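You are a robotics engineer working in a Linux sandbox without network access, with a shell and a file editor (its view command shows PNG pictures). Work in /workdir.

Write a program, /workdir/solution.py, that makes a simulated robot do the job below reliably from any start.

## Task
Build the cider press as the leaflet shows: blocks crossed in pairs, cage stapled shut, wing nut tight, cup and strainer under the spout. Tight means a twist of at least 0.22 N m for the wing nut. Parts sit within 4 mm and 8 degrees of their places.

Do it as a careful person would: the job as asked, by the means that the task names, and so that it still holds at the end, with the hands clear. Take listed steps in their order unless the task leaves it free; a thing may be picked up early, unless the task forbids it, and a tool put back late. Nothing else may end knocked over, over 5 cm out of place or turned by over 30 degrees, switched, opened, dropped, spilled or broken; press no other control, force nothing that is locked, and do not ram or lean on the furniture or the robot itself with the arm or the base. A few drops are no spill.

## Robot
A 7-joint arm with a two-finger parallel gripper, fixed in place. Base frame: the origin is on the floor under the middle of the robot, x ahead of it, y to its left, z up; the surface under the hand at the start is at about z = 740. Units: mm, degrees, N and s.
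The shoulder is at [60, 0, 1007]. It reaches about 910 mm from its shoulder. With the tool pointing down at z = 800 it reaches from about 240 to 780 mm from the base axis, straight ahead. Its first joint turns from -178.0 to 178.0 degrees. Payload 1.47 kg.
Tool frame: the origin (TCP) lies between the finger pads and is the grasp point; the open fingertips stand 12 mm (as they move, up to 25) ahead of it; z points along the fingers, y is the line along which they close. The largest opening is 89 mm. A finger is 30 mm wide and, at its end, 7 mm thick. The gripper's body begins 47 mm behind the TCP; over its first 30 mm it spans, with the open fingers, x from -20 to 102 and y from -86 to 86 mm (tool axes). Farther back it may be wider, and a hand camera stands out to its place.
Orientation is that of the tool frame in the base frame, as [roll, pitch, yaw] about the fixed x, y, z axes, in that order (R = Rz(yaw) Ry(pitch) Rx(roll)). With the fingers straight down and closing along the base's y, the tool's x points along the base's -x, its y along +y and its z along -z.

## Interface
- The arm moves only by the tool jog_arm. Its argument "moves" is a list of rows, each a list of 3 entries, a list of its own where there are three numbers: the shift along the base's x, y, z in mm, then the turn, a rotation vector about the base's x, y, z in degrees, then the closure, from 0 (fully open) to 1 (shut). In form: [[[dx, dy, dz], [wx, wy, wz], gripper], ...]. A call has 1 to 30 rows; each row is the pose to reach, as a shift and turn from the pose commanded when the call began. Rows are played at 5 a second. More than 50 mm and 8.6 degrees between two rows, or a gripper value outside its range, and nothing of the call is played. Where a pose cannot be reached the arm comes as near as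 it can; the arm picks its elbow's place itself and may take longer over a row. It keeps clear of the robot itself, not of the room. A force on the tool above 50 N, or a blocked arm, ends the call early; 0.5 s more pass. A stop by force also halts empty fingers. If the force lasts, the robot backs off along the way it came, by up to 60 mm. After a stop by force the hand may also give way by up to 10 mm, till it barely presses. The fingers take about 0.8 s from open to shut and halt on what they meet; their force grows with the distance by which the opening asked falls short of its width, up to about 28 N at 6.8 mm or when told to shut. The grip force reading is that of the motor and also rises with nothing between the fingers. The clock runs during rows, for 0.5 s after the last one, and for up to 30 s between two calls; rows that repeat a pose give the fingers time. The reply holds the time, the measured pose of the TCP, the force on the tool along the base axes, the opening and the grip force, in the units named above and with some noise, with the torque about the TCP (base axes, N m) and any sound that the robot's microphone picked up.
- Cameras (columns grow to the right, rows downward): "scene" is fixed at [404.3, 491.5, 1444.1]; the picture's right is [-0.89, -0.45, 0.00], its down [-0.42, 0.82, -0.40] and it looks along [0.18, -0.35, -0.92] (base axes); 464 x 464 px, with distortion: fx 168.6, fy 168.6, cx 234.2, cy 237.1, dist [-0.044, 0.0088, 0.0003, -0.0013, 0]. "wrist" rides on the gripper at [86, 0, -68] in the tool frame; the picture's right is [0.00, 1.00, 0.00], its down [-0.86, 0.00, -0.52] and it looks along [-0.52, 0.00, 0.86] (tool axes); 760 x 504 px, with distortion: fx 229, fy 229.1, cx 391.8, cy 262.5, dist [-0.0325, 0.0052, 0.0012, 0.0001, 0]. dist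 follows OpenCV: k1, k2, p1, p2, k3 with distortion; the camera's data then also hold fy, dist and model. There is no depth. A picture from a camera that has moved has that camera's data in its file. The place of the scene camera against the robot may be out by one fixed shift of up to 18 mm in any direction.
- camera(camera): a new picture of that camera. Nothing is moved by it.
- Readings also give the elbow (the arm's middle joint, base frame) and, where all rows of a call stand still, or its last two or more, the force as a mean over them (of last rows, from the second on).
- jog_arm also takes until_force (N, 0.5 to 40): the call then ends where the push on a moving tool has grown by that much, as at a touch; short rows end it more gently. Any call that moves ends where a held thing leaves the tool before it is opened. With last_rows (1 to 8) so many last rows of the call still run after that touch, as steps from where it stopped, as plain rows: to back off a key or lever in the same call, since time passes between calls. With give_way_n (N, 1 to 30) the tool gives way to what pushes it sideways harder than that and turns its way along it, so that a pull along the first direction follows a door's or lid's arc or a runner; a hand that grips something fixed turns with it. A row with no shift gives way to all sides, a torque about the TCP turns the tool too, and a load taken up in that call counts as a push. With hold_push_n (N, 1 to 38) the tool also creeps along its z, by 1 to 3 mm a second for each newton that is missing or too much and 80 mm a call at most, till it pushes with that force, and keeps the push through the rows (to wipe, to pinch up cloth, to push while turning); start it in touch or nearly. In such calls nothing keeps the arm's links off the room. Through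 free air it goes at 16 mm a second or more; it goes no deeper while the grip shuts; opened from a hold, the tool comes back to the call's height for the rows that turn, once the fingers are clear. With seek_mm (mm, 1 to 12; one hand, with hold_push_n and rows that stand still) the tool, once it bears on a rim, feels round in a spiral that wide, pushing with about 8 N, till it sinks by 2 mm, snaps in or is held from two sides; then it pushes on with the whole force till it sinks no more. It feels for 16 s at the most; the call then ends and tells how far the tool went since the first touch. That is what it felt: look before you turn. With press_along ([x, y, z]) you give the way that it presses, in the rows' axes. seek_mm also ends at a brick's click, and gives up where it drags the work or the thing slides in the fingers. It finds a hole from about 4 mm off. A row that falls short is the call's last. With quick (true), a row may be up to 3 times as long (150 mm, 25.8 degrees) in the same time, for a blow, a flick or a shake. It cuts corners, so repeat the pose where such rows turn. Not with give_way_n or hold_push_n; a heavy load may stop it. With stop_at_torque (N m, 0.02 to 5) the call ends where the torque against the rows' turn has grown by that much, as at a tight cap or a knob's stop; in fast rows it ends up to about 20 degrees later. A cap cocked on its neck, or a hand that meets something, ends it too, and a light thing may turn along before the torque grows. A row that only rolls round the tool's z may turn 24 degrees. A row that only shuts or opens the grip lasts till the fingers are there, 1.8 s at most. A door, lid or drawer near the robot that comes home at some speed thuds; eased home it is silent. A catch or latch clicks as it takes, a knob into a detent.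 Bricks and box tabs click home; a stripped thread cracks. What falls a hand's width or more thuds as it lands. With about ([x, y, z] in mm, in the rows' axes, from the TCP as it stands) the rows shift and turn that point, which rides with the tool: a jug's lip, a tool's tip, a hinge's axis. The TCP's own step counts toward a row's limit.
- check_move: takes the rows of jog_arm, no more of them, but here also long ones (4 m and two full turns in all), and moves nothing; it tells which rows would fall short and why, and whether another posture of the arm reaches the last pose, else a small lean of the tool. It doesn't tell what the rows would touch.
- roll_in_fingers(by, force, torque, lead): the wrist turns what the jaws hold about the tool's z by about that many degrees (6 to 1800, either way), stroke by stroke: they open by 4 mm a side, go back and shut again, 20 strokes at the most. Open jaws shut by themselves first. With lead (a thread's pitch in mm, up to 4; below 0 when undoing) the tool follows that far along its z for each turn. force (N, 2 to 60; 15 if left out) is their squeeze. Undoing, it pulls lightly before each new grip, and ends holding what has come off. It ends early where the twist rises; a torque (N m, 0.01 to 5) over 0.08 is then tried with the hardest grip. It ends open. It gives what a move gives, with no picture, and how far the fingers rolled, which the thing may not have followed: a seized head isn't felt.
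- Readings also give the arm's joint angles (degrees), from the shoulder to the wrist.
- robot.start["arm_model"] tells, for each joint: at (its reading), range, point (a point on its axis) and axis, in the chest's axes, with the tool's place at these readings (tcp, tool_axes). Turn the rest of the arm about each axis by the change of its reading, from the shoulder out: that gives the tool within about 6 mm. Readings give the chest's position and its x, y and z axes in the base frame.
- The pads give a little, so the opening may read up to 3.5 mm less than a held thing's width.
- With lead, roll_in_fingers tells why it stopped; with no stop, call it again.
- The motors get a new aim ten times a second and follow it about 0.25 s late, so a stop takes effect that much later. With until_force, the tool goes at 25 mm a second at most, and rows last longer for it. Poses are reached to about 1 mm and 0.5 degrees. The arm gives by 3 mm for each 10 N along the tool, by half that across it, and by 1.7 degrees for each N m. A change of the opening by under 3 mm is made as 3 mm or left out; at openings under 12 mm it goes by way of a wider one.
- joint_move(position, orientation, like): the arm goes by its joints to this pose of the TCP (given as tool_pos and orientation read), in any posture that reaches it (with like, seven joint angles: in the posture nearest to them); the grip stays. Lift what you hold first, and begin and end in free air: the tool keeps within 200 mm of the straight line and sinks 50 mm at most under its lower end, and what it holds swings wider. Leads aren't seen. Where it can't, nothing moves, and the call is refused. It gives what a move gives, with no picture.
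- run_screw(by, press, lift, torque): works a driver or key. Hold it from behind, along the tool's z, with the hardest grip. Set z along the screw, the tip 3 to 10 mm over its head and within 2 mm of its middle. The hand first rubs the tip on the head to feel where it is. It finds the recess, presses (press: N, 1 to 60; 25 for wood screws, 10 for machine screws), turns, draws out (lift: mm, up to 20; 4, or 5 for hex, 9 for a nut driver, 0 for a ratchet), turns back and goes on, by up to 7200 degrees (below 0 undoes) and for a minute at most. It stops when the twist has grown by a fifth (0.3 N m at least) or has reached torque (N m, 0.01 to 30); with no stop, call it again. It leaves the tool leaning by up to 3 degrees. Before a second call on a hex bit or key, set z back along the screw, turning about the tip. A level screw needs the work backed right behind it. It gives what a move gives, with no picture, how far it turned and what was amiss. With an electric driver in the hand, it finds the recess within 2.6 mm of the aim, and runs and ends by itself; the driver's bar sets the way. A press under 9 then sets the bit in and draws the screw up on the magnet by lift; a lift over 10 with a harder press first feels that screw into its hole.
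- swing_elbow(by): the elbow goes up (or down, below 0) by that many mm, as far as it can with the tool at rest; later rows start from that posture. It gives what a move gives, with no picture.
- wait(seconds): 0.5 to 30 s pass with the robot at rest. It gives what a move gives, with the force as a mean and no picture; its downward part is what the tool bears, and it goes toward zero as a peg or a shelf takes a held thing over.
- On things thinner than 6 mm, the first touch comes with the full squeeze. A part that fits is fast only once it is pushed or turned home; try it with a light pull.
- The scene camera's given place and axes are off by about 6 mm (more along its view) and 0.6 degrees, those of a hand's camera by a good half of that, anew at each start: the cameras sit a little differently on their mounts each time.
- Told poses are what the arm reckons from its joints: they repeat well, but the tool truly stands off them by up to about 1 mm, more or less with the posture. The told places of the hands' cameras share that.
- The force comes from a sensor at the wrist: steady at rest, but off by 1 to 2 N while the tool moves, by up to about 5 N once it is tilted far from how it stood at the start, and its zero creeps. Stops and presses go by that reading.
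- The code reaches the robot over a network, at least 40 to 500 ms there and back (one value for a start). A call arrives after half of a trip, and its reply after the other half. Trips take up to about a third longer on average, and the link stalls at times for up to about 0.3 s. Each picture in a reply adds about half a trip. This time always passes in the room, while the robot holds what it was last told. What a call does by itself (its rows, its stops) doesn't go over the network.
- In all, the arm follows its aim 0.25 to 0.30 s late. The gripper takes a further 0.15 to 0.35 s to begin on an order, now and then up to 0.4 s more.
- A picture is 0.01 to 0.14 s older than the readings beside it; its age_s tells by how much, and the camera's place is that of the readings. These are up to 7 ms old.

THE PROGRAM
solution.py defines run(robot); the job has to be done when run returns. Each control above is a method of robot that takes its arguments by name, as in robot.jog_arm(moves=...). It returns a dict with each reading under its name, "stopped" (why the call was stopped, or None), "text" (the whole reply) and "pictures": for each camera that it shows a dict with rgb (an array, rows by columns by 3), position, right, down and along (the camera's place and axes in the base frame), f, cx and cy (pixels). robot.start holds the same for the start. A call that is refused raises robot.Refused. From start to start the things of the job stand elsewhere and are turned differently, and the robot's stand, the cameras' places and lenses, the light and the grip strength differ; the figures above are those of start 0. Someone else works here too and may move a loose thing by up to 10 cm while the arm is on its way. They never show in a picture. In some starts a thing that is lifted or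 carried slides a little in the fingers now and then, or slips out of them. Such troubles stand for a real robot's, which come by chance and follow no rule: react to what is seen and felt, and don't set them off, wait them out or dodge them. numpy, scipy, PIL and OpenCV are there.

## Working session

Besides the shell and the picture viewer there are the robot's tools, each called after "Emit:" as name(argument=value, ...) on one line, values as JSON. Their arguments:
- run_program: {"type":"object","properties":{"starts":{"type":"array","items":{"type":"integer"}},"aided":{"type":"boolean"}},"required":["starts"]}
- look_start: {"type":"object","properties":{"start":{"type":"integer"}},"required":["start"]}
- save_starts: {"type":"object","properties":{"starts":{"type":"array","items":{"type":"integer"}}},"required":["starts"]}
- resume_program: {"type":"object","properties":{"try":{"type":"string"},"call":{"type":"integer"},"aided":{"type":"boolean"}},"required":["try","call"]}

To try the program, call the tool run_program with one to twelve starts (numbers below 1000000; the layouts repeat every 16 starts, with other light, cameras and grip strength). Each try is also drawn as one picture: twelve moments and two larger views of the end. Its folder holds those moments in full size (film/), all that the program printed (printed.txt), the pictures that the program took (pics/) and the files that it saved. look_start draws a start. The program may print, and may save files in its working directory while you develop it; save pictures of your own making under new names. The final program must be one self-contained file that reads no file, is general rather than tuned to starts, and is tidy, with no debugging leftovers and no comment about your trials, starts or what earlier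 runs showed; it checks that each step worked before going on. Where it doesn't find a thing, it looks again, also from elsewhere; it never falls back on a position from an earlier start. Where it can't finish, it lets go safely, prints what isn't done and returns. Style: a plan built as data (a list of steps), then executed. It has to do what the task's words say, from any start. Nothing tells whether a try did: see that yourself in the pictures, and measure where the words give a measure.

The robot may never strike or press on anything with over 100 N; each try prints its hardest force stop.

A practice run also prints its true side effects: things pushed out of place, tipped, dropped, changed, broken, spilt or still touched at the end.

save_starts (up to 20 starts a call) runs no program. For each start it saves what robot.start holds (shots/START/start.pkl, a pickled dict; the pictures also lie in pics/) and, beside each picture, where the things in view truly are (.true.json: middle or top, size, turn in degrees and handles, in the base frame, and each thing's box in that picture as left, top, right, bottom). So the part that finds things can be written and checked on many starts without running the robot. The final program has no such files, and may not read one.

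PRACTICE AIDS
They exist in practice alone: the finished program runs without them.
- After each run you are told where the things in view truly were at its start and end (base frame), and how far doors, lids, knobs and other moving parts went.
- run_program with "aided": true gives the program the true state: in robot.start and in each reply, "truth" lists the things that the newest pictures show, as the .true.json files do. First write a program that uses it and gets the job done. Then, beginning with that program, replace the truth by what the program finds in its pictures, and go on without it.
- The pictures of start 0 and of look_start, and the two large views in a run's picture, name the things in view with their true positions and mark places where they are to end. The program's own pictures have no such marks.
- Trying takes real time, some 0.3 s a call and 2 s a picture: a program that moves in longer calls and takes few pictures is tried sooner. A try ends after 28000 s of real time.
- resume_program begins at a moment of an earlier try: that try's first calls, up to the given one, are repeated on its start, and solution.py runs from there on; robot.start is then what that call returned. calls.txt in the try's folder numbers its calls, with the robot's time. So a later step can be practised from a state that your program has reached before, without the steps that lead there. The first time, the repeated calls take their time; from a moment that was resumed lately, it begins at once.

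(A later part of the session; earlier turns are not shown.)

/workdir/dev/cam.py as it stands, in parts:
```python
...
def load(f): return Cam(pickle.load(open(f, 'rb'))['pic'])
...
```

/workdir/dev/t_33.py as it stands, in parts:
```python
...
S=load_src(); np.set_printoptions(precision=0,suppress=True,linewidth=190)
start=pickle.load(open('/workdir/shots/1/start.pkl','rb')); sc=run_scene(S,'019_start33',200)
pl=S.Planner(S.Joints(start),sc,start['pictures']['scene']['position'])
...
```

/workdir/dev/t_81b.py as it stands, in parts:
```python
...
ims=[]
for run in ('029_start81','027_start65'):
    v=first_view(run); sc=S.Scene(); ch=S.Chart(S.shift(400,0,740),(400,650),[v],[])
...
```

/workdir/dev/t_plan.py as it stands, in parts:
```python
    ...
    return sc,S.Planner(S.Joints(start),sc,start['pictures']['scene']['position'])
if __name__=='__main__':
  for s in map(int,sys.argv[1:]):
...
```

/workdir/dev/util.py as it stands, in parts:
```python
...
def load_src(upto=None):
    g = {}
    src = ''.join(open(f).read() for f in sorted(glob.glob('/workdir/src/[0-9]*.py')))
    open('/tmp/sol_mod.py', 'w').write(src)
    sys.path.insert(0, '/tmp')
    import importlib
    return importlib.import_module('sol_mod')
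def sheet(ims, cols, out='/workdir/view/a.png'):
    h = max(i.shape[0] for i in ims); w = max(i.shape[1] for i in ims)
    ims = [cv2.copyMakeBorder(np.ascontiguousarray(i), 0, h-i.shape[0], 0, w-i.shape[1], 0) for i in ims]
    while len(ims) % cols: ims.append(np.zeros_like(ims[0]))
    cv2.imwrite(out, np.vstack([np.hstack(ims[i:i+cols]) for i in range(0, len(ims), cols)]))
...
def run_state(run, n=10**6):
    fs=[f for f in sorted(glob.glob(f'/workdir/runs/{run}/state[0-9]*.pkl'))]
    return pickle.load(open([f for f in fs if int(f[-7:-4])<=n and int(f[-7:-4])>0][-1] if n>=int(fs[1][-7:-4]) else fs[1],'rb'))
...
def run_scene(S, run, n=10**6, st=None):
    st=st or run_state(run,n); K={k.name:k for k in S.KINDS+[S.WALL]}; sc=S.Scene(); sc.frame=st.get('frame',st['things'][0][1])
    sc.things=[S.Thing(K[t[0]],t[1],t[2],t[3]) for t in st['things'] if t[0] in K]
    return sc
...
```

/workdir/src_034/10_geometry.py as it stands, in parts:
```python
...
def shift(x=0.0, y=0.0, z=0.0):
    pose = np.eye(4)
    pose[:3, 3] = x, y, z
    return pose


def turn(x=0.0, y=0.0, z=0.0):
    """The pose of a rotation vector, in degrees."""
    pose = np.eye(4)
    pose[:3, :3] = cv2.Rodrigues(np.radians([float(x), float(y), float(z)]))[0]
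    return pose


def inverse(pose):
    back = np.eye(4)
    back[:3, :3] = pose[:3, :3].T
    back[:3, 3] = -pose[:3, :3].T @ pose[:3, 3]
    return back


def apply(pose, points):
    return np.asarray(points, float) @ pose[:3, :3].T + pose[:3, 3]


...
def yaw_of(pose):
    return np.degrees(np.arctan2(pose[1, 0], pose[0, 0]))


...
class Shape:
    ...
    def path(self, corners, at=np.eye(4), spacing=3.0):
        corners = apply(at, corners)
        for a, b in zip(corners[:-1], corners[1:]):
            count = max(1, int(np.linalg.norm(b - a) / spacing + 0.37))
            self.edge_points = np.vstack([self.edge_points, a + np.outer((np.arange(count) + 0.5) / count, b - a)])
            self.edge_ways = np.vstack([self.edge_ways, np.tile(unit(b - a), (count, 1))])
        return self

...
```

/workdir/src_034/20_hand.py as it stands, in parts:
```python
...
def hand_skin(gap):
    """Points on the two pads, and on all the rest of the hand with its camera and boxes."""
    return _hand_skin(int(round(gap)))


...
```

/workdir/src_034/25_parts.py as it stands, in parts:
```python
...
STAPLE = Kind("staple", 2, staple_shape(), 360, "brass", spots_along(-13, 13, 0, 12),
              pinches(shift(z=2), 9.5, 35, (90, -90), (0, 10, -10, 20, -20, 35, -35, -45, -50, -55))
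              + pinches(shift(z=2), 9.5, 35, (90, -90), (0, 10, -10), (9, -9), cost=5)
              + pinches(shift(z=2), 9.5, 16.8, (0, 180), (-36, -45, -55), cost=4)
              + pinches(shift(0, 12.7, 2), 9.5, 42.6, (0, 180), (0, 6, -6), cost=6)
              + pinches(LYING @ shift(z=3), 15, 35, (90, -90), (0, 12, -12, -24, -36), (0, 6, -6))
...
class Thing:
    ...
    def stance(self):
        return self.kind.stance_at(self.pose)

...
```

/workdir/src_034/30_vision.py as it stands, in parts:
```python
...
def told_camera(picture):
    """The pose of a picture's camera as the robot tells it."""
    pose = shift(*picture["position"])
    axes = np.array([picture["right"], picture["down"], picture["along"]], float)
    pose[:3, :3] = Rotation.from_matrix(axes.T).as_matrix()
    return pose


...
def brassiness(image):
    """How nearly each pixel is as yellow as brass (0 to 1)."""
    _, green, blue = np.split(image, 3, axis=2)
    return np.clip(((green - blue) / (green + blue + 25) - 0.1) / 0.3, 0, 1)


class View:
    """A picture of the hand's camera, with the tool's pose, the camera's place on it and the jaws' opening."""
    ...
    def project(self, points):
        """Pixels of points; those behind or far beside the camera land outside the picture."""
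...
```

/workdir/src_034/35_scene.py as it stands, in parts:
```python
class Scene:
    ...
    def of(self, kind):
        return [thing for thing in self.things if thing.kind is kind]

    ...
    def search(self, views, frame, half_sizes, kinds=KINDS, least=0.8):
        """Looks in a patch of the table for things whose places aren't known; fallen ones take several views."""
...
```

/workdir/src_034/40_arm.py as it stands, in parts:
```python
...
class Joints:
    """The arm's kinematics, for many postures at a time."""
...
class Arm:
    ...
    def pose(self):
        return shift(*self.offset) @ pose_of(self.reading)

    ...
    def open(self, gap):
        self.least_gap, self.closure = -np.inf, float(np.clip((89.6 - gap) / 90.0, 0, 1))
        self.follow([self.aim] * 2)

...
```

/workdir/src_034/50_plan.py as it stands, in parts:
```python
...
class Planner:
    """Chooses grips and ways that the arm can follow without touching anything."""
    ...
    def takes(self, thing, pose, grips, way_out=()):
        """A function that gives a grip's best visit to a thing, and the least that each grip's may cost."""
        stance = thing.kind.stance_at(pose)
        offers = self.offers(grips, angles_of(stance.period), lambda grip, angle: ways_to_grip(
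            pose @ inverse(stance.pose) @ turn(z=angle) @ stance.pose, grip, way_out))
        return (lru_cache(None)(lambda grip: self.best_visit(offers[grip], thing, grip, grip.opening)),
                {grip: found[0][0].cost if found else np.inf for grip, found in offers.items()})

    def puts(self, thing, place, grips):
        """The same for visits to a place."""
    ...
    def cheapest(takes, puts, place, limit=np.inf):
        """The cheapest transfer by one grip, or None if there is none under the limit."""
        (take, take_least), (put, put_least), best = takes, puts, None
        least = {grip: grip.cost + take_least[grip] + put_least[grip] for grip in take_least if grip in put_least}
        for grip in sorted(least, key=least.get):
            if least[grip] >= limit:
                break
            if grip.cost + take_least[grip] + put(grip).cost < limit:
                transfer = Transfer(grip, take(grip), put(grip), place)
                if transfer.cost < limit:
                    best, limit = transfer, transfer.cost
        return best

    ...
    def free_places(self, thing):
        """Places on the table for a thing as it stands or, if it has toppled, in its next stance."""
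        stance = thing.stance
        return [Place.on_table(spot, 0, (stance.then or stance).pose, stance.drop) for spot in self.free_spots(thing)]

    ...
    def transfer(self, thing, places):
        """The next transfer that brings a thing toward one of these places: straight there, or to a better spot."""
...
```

View /workdir/runs/034_start108/film.png

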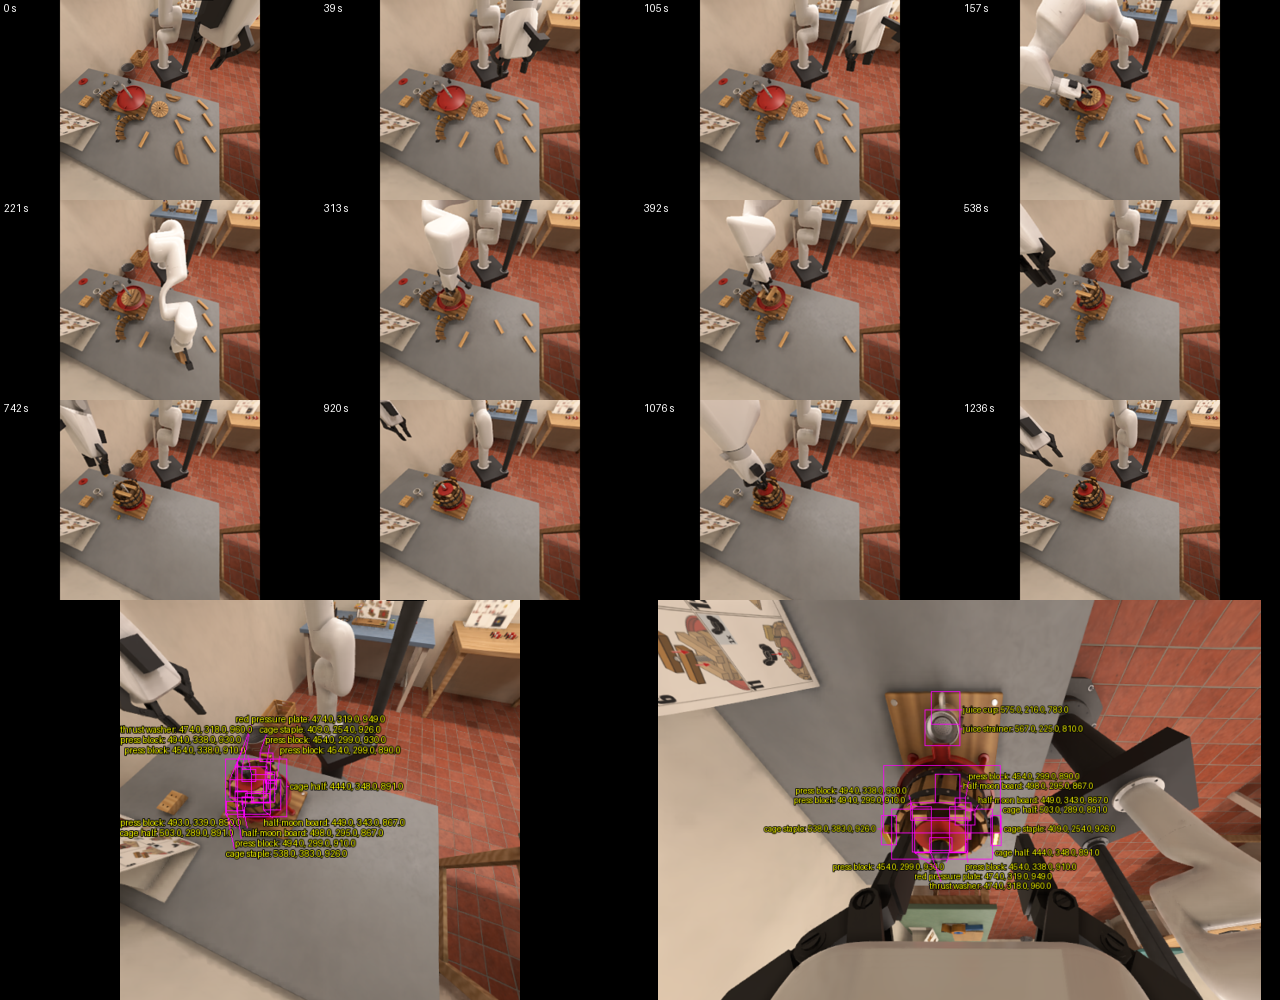

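View /workdir/runs/034_start97/film.png

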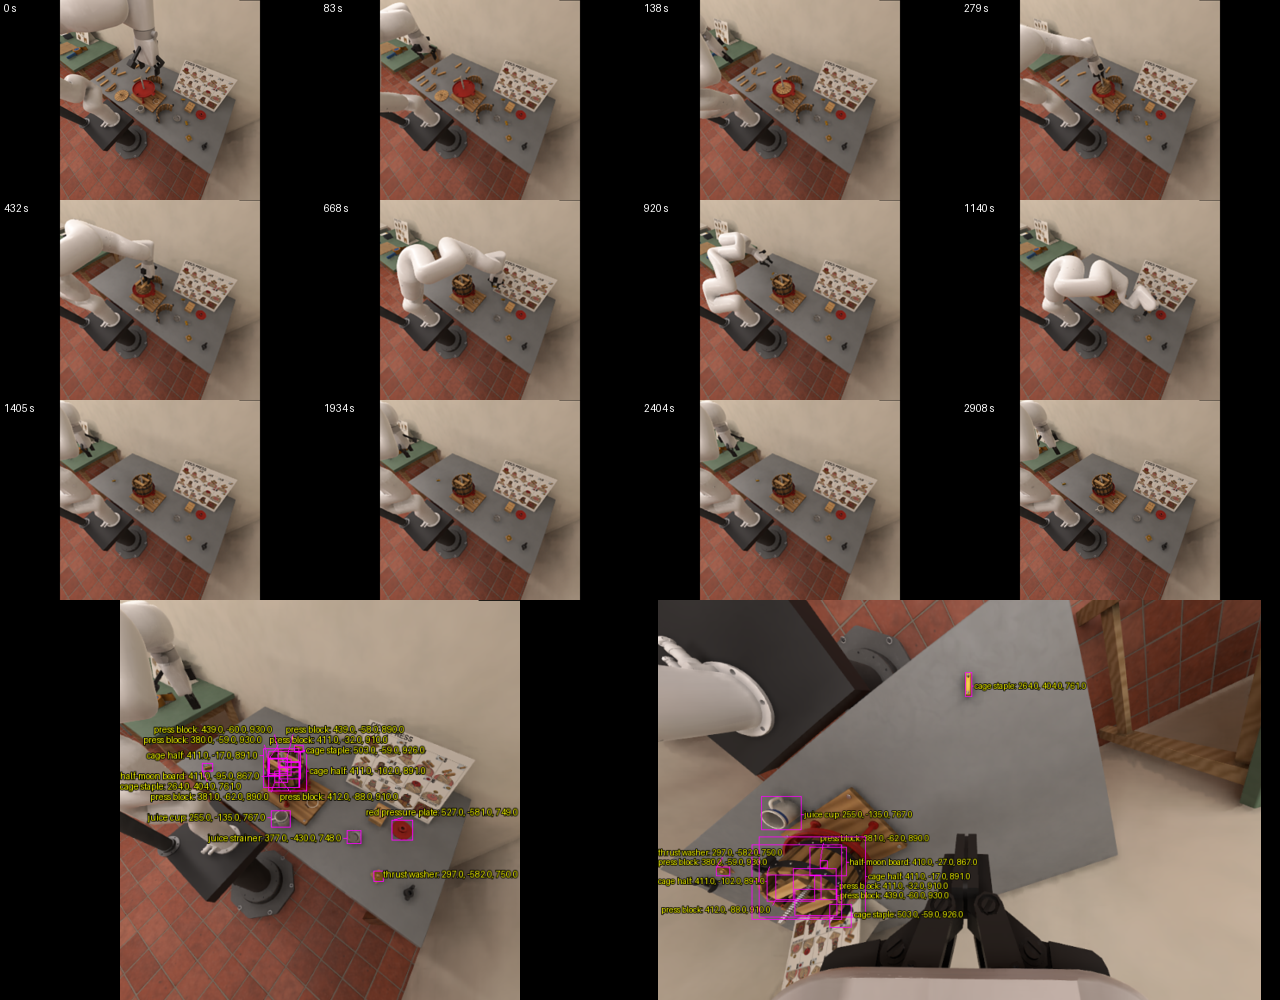

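```bash
cd /workdir && cat > dev/t_97.py <<'E'
import sys; sys.path.insert(0,'/workdir/dev')
from util import *
np.set_printoptions(precision=0,suppress=True,linewidth=190)
run='034_start97'
calls=[l.split() for l in open(f'runs/{run}/calls.txt')]
cams=[c for c in calls if c[3]=='camera']
pics=sorted(glob.glob(f'runs/{run}/pics/*_wrist.png'),key=lambda f:int(os.path.basename(f).split('_')[0]))[1:]
print(len(cams),len(pics))
for c,f in zip(cams,pics):
    if 1050<float(c[1])<1600:
        p=json.load(open(f[:-3]+'json')); print(c[0],c[1],os.path.basename(f),np.array(p['position']),np.array(p['along'])*10)
E
python3 dev/t_97.py; ls runs/034_start108/pics/*wrist.png | sort -t/ -k4 -n | tail -1
```

```text
240 240
443 1085.4 496_wrist.png [ 430.  291. 1175.] [ -2.  -2. -10.]
445 1088.3 498_wrist.png [ 362.  449. 1175.] [ -2.  -3. -10.]
447 1091.8 500_wrist.png [ 444.  142. 1174.] [ -3.  -1. -10.]
449 1102.7 502_wrist.png [ 481. -424. 1182.] [ -1.   1. -10.]
451 1106.6 504_wrist.png [ 543.  122. 1174.] [ -3.  -1. -10.]
456 1121.3 509_wrist.png [555. 139. 925.] [-2. -3. -9.]
463 1140.2 517_wrist.png [ 419. -472.  831.] [ 9. -0. -3.]
465 1142.5 519_wrist.png [ 418. -471.  821.] [ 9.  0. -3.]
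470 1150.6 524_wrist.png [ 417. -471.  822.] [ 9.  0. -3.]
476 1169.3 530_wrist.png [ 644. -472.  906.] [-5. -0. -9.]
482 1183.3 536_wrist.png [ 593.  -60. 1079.] [-5.  0. -9.]
484 1186.0 538_wrist.png [ 592.  -60. 1064.] [-5. -0. -9.]
489 1194.6 543_wrist.png [ 595.  -59. 1061.] [-5. -0. -9.]
492 1199.9 546_wrist.png [ 405.  301. 1174.] [-2. -2. -9.]
501 1226.3 556_wrist.png [ 380.  339. 1174.] [ -2.  -2. -10.]
503 1228.5 558_wrist.png [ 289.  484. 1174.] [ -1.  -3. -10.]
505 1231.8 560_wrist.png [ 419.  196. 1174.] [ -3.  -1. -10.]
514 1266.5 570_wrist.png [ 378.  340. 1174.] [ -2.  -2. -10.]
516 1269.4 572_wrist.png [ 289.  483. 1174.] [ -1.  -3. -10.]
518 1271.9 574_wrist.png [ 419.  196. 1175.] [ -3.  -1. -10.]
527 1308.1 583_wrist.png [ 379.  341. 1174.] [ -2.  -2. -10.]
529 1310.2 585_wrist.png [ 287.  486. 1174.] [ -1.  -3. -10.]
531 1313.5 587_wrist.png [ 416.  200. 1174.] [ -3.  -2. -10.]
540 1348.2 597_wrist.png [ 377.  340. 1174.] [ -2.  -2. -10.]
542 1350.5 599_wrist.png [ 286.  484. 1174.] [-1. -3. -9.]
544 1353.2 601_wrist.png [ 418.  198. 1173.] [ -3.  -2. -10.]
553 1387.0 610_wrist.png [ 378.  340. 1174.] [ -2.  -2. -10.]
555 1390.0 612_wrist.png [ 289.  482. 1175.] [ -1.  -3. -10.]
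557 1393.3 614_wrist.png [ 418.  197. 1174.] [ -3.  -1. -10.]
566 1428.8 624_wrist.png [ 377.  342. 1174.] [ -2.  -2. -10.]
568 1431.1 626_wrist.png [ 285.  486. 1174.] [ -1.  -3. -10.]
570 1433.8 628_wrist.png [ 416.  200. 1173.] [ -3.  -2. -10.]
579 1467.2 637_wrist.png [ 376.  342. 1174.] [ -2.  -2. -10.]
581 1470.1 639_wrist.png [ 284.  485. 1174.] [ -1.  -3. -10.]
583 1473.4 641_wrist.png [ 416.  201. 1174.] [ -3.  -2. -10.]
592 1509.2 651_wrist.png [ 373.  343. 1174.] [ -2.  -2. -10.]
594 1512.2 653_wrist.png [ 281.  486. 1174.] [-1. -3. -9.]
596 1515.6 655_wrist.png [ 416.  203. 1175.] [ -3.  -2. -10.]
605 1551.4 664_wrist.png [ 374.  344. 1174.] [ -2.  -2. -10.]
607 1554.3 666_wrist.png [ 282.  486. 1174.] [ -1.  -3. -10.]
609 1557.6 668_wrist.png [ 416.  203. 1174.] [ -3.  -2. -10.]
618 1592.6 678_wrist.png [ 372.  346. 1174.] [ -2.  -2. -10.]
620 1594.7 680_wrist.png [ 278.  490. 1174.] [ -1.  -3. -10.]
622 1598.0 682_wrist.png [ 413.  205. 1175.] [ -3.  -2. -10.]
runs/034_start108/pics/738_wrist.png
```

```bash
cd /workdir && cat > dev/t_97b.py <<'E'
import sys; sys.path.insert(0,'/workdir/dev')
from util import *
S=load_src(); np.set_printoptions(precision=1,suppress=True,linewidth=190)
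def view(run,n,gap=88.8):
    f=f'runs/{run}/pics/{n:03d}_wrist.png'; p=json.load(open(f[:-3]+'json')); p['rgb']=cv2.imread(f)[...,::-1]
    p0=json.load(open(f'runs/{run}/pics/000_wrist.json')); 
    told=run_state('030_start87',100)['told']
    return S.View(p,S.told_camera(p)@S.inverse(told),told,gap)
if __name__=='__main__':
    ims=[]
    for n in (496,498,546,556,558,560,570,583,597,610,678,1068):
        v=view('034_start97',n); b=S.brassiness(v.smooth)[...,0]
        u=v.project(np.array([[285,370,750.]]))[0].astype(int)
        c=cv2.resize(v.rgb[max(u[1]-45,0):u[1]+45,u[0]-45:u[0]+45,::-1],None,fx=4,fy=4,interpolation=cv2.INTER_CUBIC).copy()
        cv2.putText(c,str(n),(5,20),0,.7,(255,255,255)); ims.append(c)
    sheet(ims,4)
E
python3 dev/t_97b.py; cp view/a.png view/b.png; python3 - <<'E'
import cv2
im=cv2.imread('/workdir/runs/034_start108/pics/738_wrist.png'); import glob
f=sorted(glob.glob('/workdir/runs/034_start108/film/*'))[-1]; print(f); a=cv2.imread(f); print(a.shape)
cv2.imwrite('/workdir/view/c.png',cv2.resize(a[150:320,90:260],None,fx=4,fy=4,interpolation=cv2.INTER_CUBIC))
E
```

```text
/workdir/runs/034_start108/film/11_1236s.png
(400, 640, 3)
```

View /workdir/view/b.png

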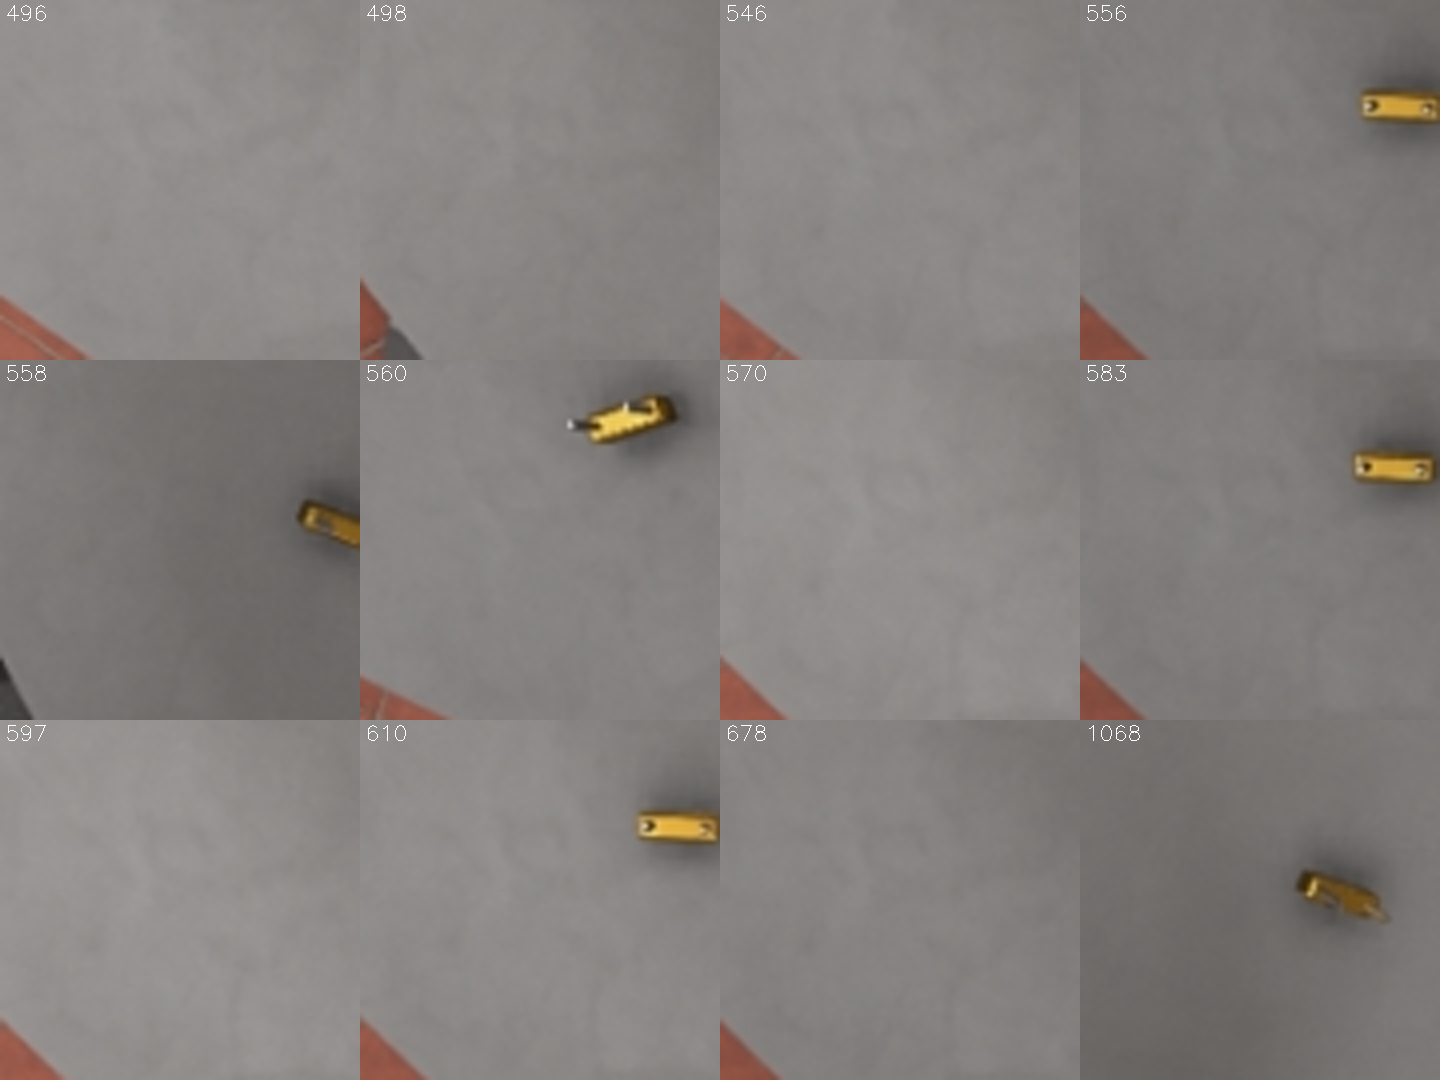

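View /workdir/view/c.png

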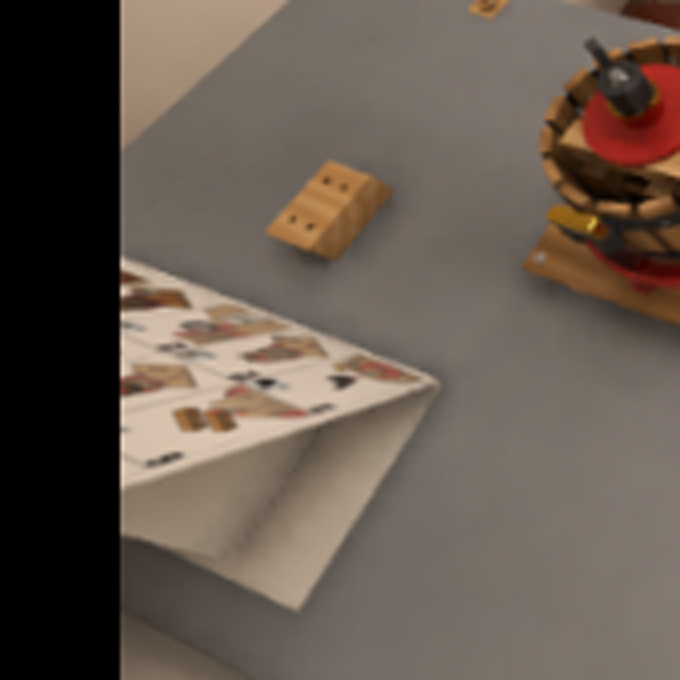

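```bash
cd /workdir && grep -E "STEP staple" runs/027_start65/log.txt; cat > dev/t_97c.py <<'E'
import sys; sys.path.insert(0,'/workdir/dev')
from t_97b import *
n=[int(l[1:l.index(']')]) for l in open('runs/027_start65/log.txt') if 'STEP staple 2' in l][0]
start=pickle.load(open('shots/1/start.pkl','rb'))
for ns in ((556,558,560),(570,572,574),(1066,1068,1070)):
    sc=run_scene(S,'027_start65',n)
    st=[t for t in sc.of(S.STAPLE) if not t.built][0]; st.sure=False; st.fallen=True; st.falls=1
    views=[view('034_start97',k) for k in ns]
    sc.search(views,S.shift(260,420,740),(300,300),[S.STAPLE])
    print(ns,st.sure,st.middle,'stance',S.STAPLE.stances.index(st.stance),st.pose[2,:3]*10,round(S.yaw_of(st.pose)))
    pl=S.Planner(S.Joints(start),sc,start['pictures']['scene']['position'])
    t0=time.time(); places=pl.free_places(st); tr=pl.transfer(st,places)
    print('  spots',[p.find()[:2,3] for p in places],'transfer',tr and tr.cost,'%.0fs'%(time.time()-t0))
    take,least=pl.takes(st,st.pose,st.stance.grips)
    put,pleast=pl.puts(st,places[0],st.stance.grips)
    for g in st.stance.grips:
        p=st.pose@g.pose; q=places[0].pose(0)@g.pose
        print('   lean %4.0f yaw %4.0f -> %4.0f'%(-np.degrees(np.arcsin(p[2,0])),S.yaw_of(p),-np.degrees(np.arcsin(q[2,0]))),'least %.1f take %.1f | put least %.1f %.1f'%(least[g],take(g).cost,pleast[g],put(g).cost))
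    break
E
python3 dev/t_97c.py
```

```text
[291] STEP staple 1 t=648 real=1339
[366] STEP staple 2 t=818 real=1632
(556, 558, 560) True [355.1 349.8 761.2] stance 3 [-0. 10.  0.] -45
  spots [array([349.5, 344.8]), array([458.5, 334.3]), array([320.2, 450.4]), array([351.3, 244.3])] transfer None 1s
   lean    0 yaw   45 ->   90 least 0.0 take 0.0 | put least inf inf
   lean    0 yaw   45 ->   90 least 0.0 take 0.0 | put least inf inf
   lean    0 yaw   45 ->   90 least 0.0 take 0.0 | put least inf inf
   lean  -20 yaw   45 ->   70 least 0.0 take 0.0 | put least 0.0 inf
   lean  -20 yaw   45 ->   70 least 0.0 take 0.0 | put least 0.0 inf
   lean  -20 yaw   45 ->   70 least 0.0 take 0.0 | put least 0.0 inf
   lean  -45 yaw   45 ->   45 least 0.0 take 2.8 | put least 0.0 inf
   lean  -45 yaw   45 ->   45 least 0.0 take 1.9 | put least 0.0 inf
   lean  -45 yaw   45 ->   45 least 0.0 take 4.0 | put least 0.0 inf
   lean  -50 yaw   45 ->   40 least 0.0 take 16.5 | put least 0.0 inf
   lean  -50 yaw   45 ->   40 least 0.0 take 16.2 | put least 0.0 inf
   lean  -50 yaw   45 ->   40 least 0.0 take 17.8 | put least 0.0 inf
   lean  -55 yaw   45 ->   35 least 0.0 take 6.6 | put least 0.0 inf
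   lean  -55 yaw   45 ->   35 least 0.0 take 5.7 | put least 0.0 inf
   lean  -55 yaw   45 ->   35 least 0.0 take 8.0 | put least 0.0 inf
   lean   35 yaw   45 ->   55 least 0.0 take 0.0 | put least inf inf
   lean   35 yaw   45 ->   55 least 0.0 take 0.0 | put least inf inf
   lean   35 yaw   45 ->   55 least 0.0 take 0.0 | put least inf inf
   lean   -0 yaw -135 ->  -90 least inf take inf | put least inf inf
   lean   -0 yaw -135 ->  -90 least inf take inf | put least inf inf
   lean   -0 yaw -135 ->  -90 least inf take inf | put least inf inf
   lean  -20 yaw -135 ->  -70 least inf take inf | put least inf inf
   lean  -20 yaw -135 ->  -70 least inf take inf | put least inf inf
   lean  -20 yaw -135 ->  -70 least inf take inf | put least inf inf
   lean  -45 yaw -135 ->  -45 least inf take inf | put least inf inf
   lean  -45 yaw -135 ->  -45 least inf take inf | put least inf inf
   lean  -45 yaw -135 ->  -45 least inf take inf | put least inf inf
   lean  -50 yaw -135 ->  -40 least inf take inf | put least inf inf
   lean  -50 yaw -135 ->  -40 least inf take inf | put least inf inf
   lean  -50 yaw -135 ->  -40 least inf take inf | put least inf inf
   lean  -55 yaw -135 ->  -35 least inf take inf | put least inf inf
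   lean  -55 yaw -135 ->  -35 least inf take inf | put least inf inf
   lean  -55 yaw -135 ->  -35 least inf take inf | put least inf inf
   lean   35 yaw -135 ->  -55 least inf take inf | put least 0.0 inf
   lean   35 yaw -135 ->  -55 least inf take inf | put least 0.0 inf
   lean   35 yaw -135 ->  -55 least inf take inf | put least 0.0 inf
```

```bash
cd /workdir && cat > dev/t_stance2.py <<'E'
import sys; sys.path.insert(0,'/workdir/dev')
from util import *
S=load_src(); np.set_printoptions(precision=1,suppress=True,linewidth=190)
start=pickle.load(open('shots/1/start.pkl','rb'))
n=366
kinds=[k for k in S.KINDS if len(k.stances)>1 and (len(sys.argv)<2 or k.name in sys.argv[1:])]
for kind in kinds:
    for i,stance in enumerate(kind.stances[1:],1):
        low=[]
        for g in stance.grips:
            q=stance.then.pose@g.pose
            if q[2,2]<-0.4:
                pads,rest=(S.apply(q,p)[:,2].min() for p in S.hand_skin(g.release)); low.append(round(float(max(1-pads,3-rest)),1))
        ok=[];t0=time.time()
        for spot in ((330,380),(560,330)):
            for yaw in range(0,360,60):
                sc=run_scene(S,'027_start65',n); t=sc.of(kind)[-1]; t.built=False
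                t.pose=S.shift(*spot,740)@S.turn(z=yaw)@stance.pose
                pl=S.Planner(S.Joints(start),sc,start['pictures']['scene']['position'])
                tr=pl.transfer(t,pl.free_places(t)); ok.append('%.0f'%tr.cost if tr else '-')
        print(kind.name,i,'drop',stance.drop,'needs',sorted(set(low))[:7],' '.join(ok),'%.0fs'%(time.time()-t0),flush=True)
E
(timeout 560 python3 dev/t_stance2.py staple 'wing nut' block > /tmp/a.txt 2>&1 &); timeout 550 python3 dev/t_stance2.py 'cage half' cup > /tmp/b.txt 2>&1; sleep 20; cat /tmp/a.txt /tmp/b.txt
```

```text
block 1 drop 2.0 needs [-1.9, -1.8] 3 4 3 3 4 3 5 6 3 5 6 2 11s
block 2 drop 2.0 needs [-66.5, -65.2, -63.1, -54.5, -53.2, -52.1, -52.0] 3 3 3 3 3 3 3 4 3 3 4 3 43s
wing nut 1 drop 2.0 needs [-5.6, -3.6, -2.6, 7.5] 7 2 2 2 2 0 3 2 0 0 2 9 18s
wing nut 2 drop 2.0 needs [-5.6, -3.6, -2.6, 7.5] 7 2 2 2 2 0 3 2 0 0 2 9 15s
wing nut 3 drop 2.0 needs [-5.6, -3.6, -2.6, 7.5] 7 2 2 2 2 0 3 2 0 0 2 9 15s
wing nut 4 drop 2.0 needs [-11.7, -10.1, -9.4, -8.5, -7.0, -4.3, -1.0] 0 0 0 0 0 0 0 0 0 0 0 0 6s
staple 1 drop 2.0 needs [-6.1, -4.5, -4.0, -3.7, -2.9, -2.1, -0.5] 1 1 1 1 1 1 0 1 1 1 0 0 12s
staple 2 drop 2.0 needs [-3.9, -2.6, -1.2, 1.3, 2.7, 3.0, 4.4] 6 1 1 1 2 0 2 3 0 0 2 5 12s
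staple 3 drop 2.0 needs [7.1, 7.8, 8.9, 15.1, 15.8, 16.7, 16.9] - - - - - - - - - - - - 8s
staple 4 drop 2.0 needs [-16.5, -16.3, -13.0, -9.0, -8.9, -6.9, -5.2] 0 0 0 0 0 0 0 0 0 0 0 0 8s
cage half 1 drop 2.0 needs [-73.6, -73.5, -72.6, -20.0, -19.1, -18.1, 1.8] 1 1 1 1 3 1 1 1 1 1 1 1 25s
cage half 2 drop 2.0 needs [-73.6, -73.5, -72.6, -20.0, -19.1, -18.1, 1.8] 1 1 1 1 3 1 1 1 1 1 1 1 24s
cage half 3 drop 2.0 needs [-73.6, -73.5, -72.6, -20.0, -19.1, -18.1, 1.8] 1 1 1 1 2 1 1 2 1 2 1 1 35s
cage half 4 drop 2.0 needs [-73.6, -73.5, -72.6, -20.0, -19.1, -18.1, 1.8] 5 14 4 6 - 5 6 8 7 - - 6 53s
cage half 5 drop 2.0 needs [-51.8, -51.6, -51.5, -37.0, -23.3, -22.6, -10.0] 3 10 2 2 - 2 4 2 4 - - 2 27s
cup 1 drop 2.0 needs [-14.5, -13.6, -13.5, -3.1] 6 2 2 2 2 8 2 2 0 0 2 3 14s
cup 2 drop 2.0 needs [-14.5, -13.6, -13.5, -3.1] 6 2 2 2 2 8 3 3 0 0 2 3 14s
cup 3 drop 2.0 needs [-14.5, -13.6, -13.5, -3.1] 6 2 2 2 2 8 2 0 0 0 2 3 16s
```

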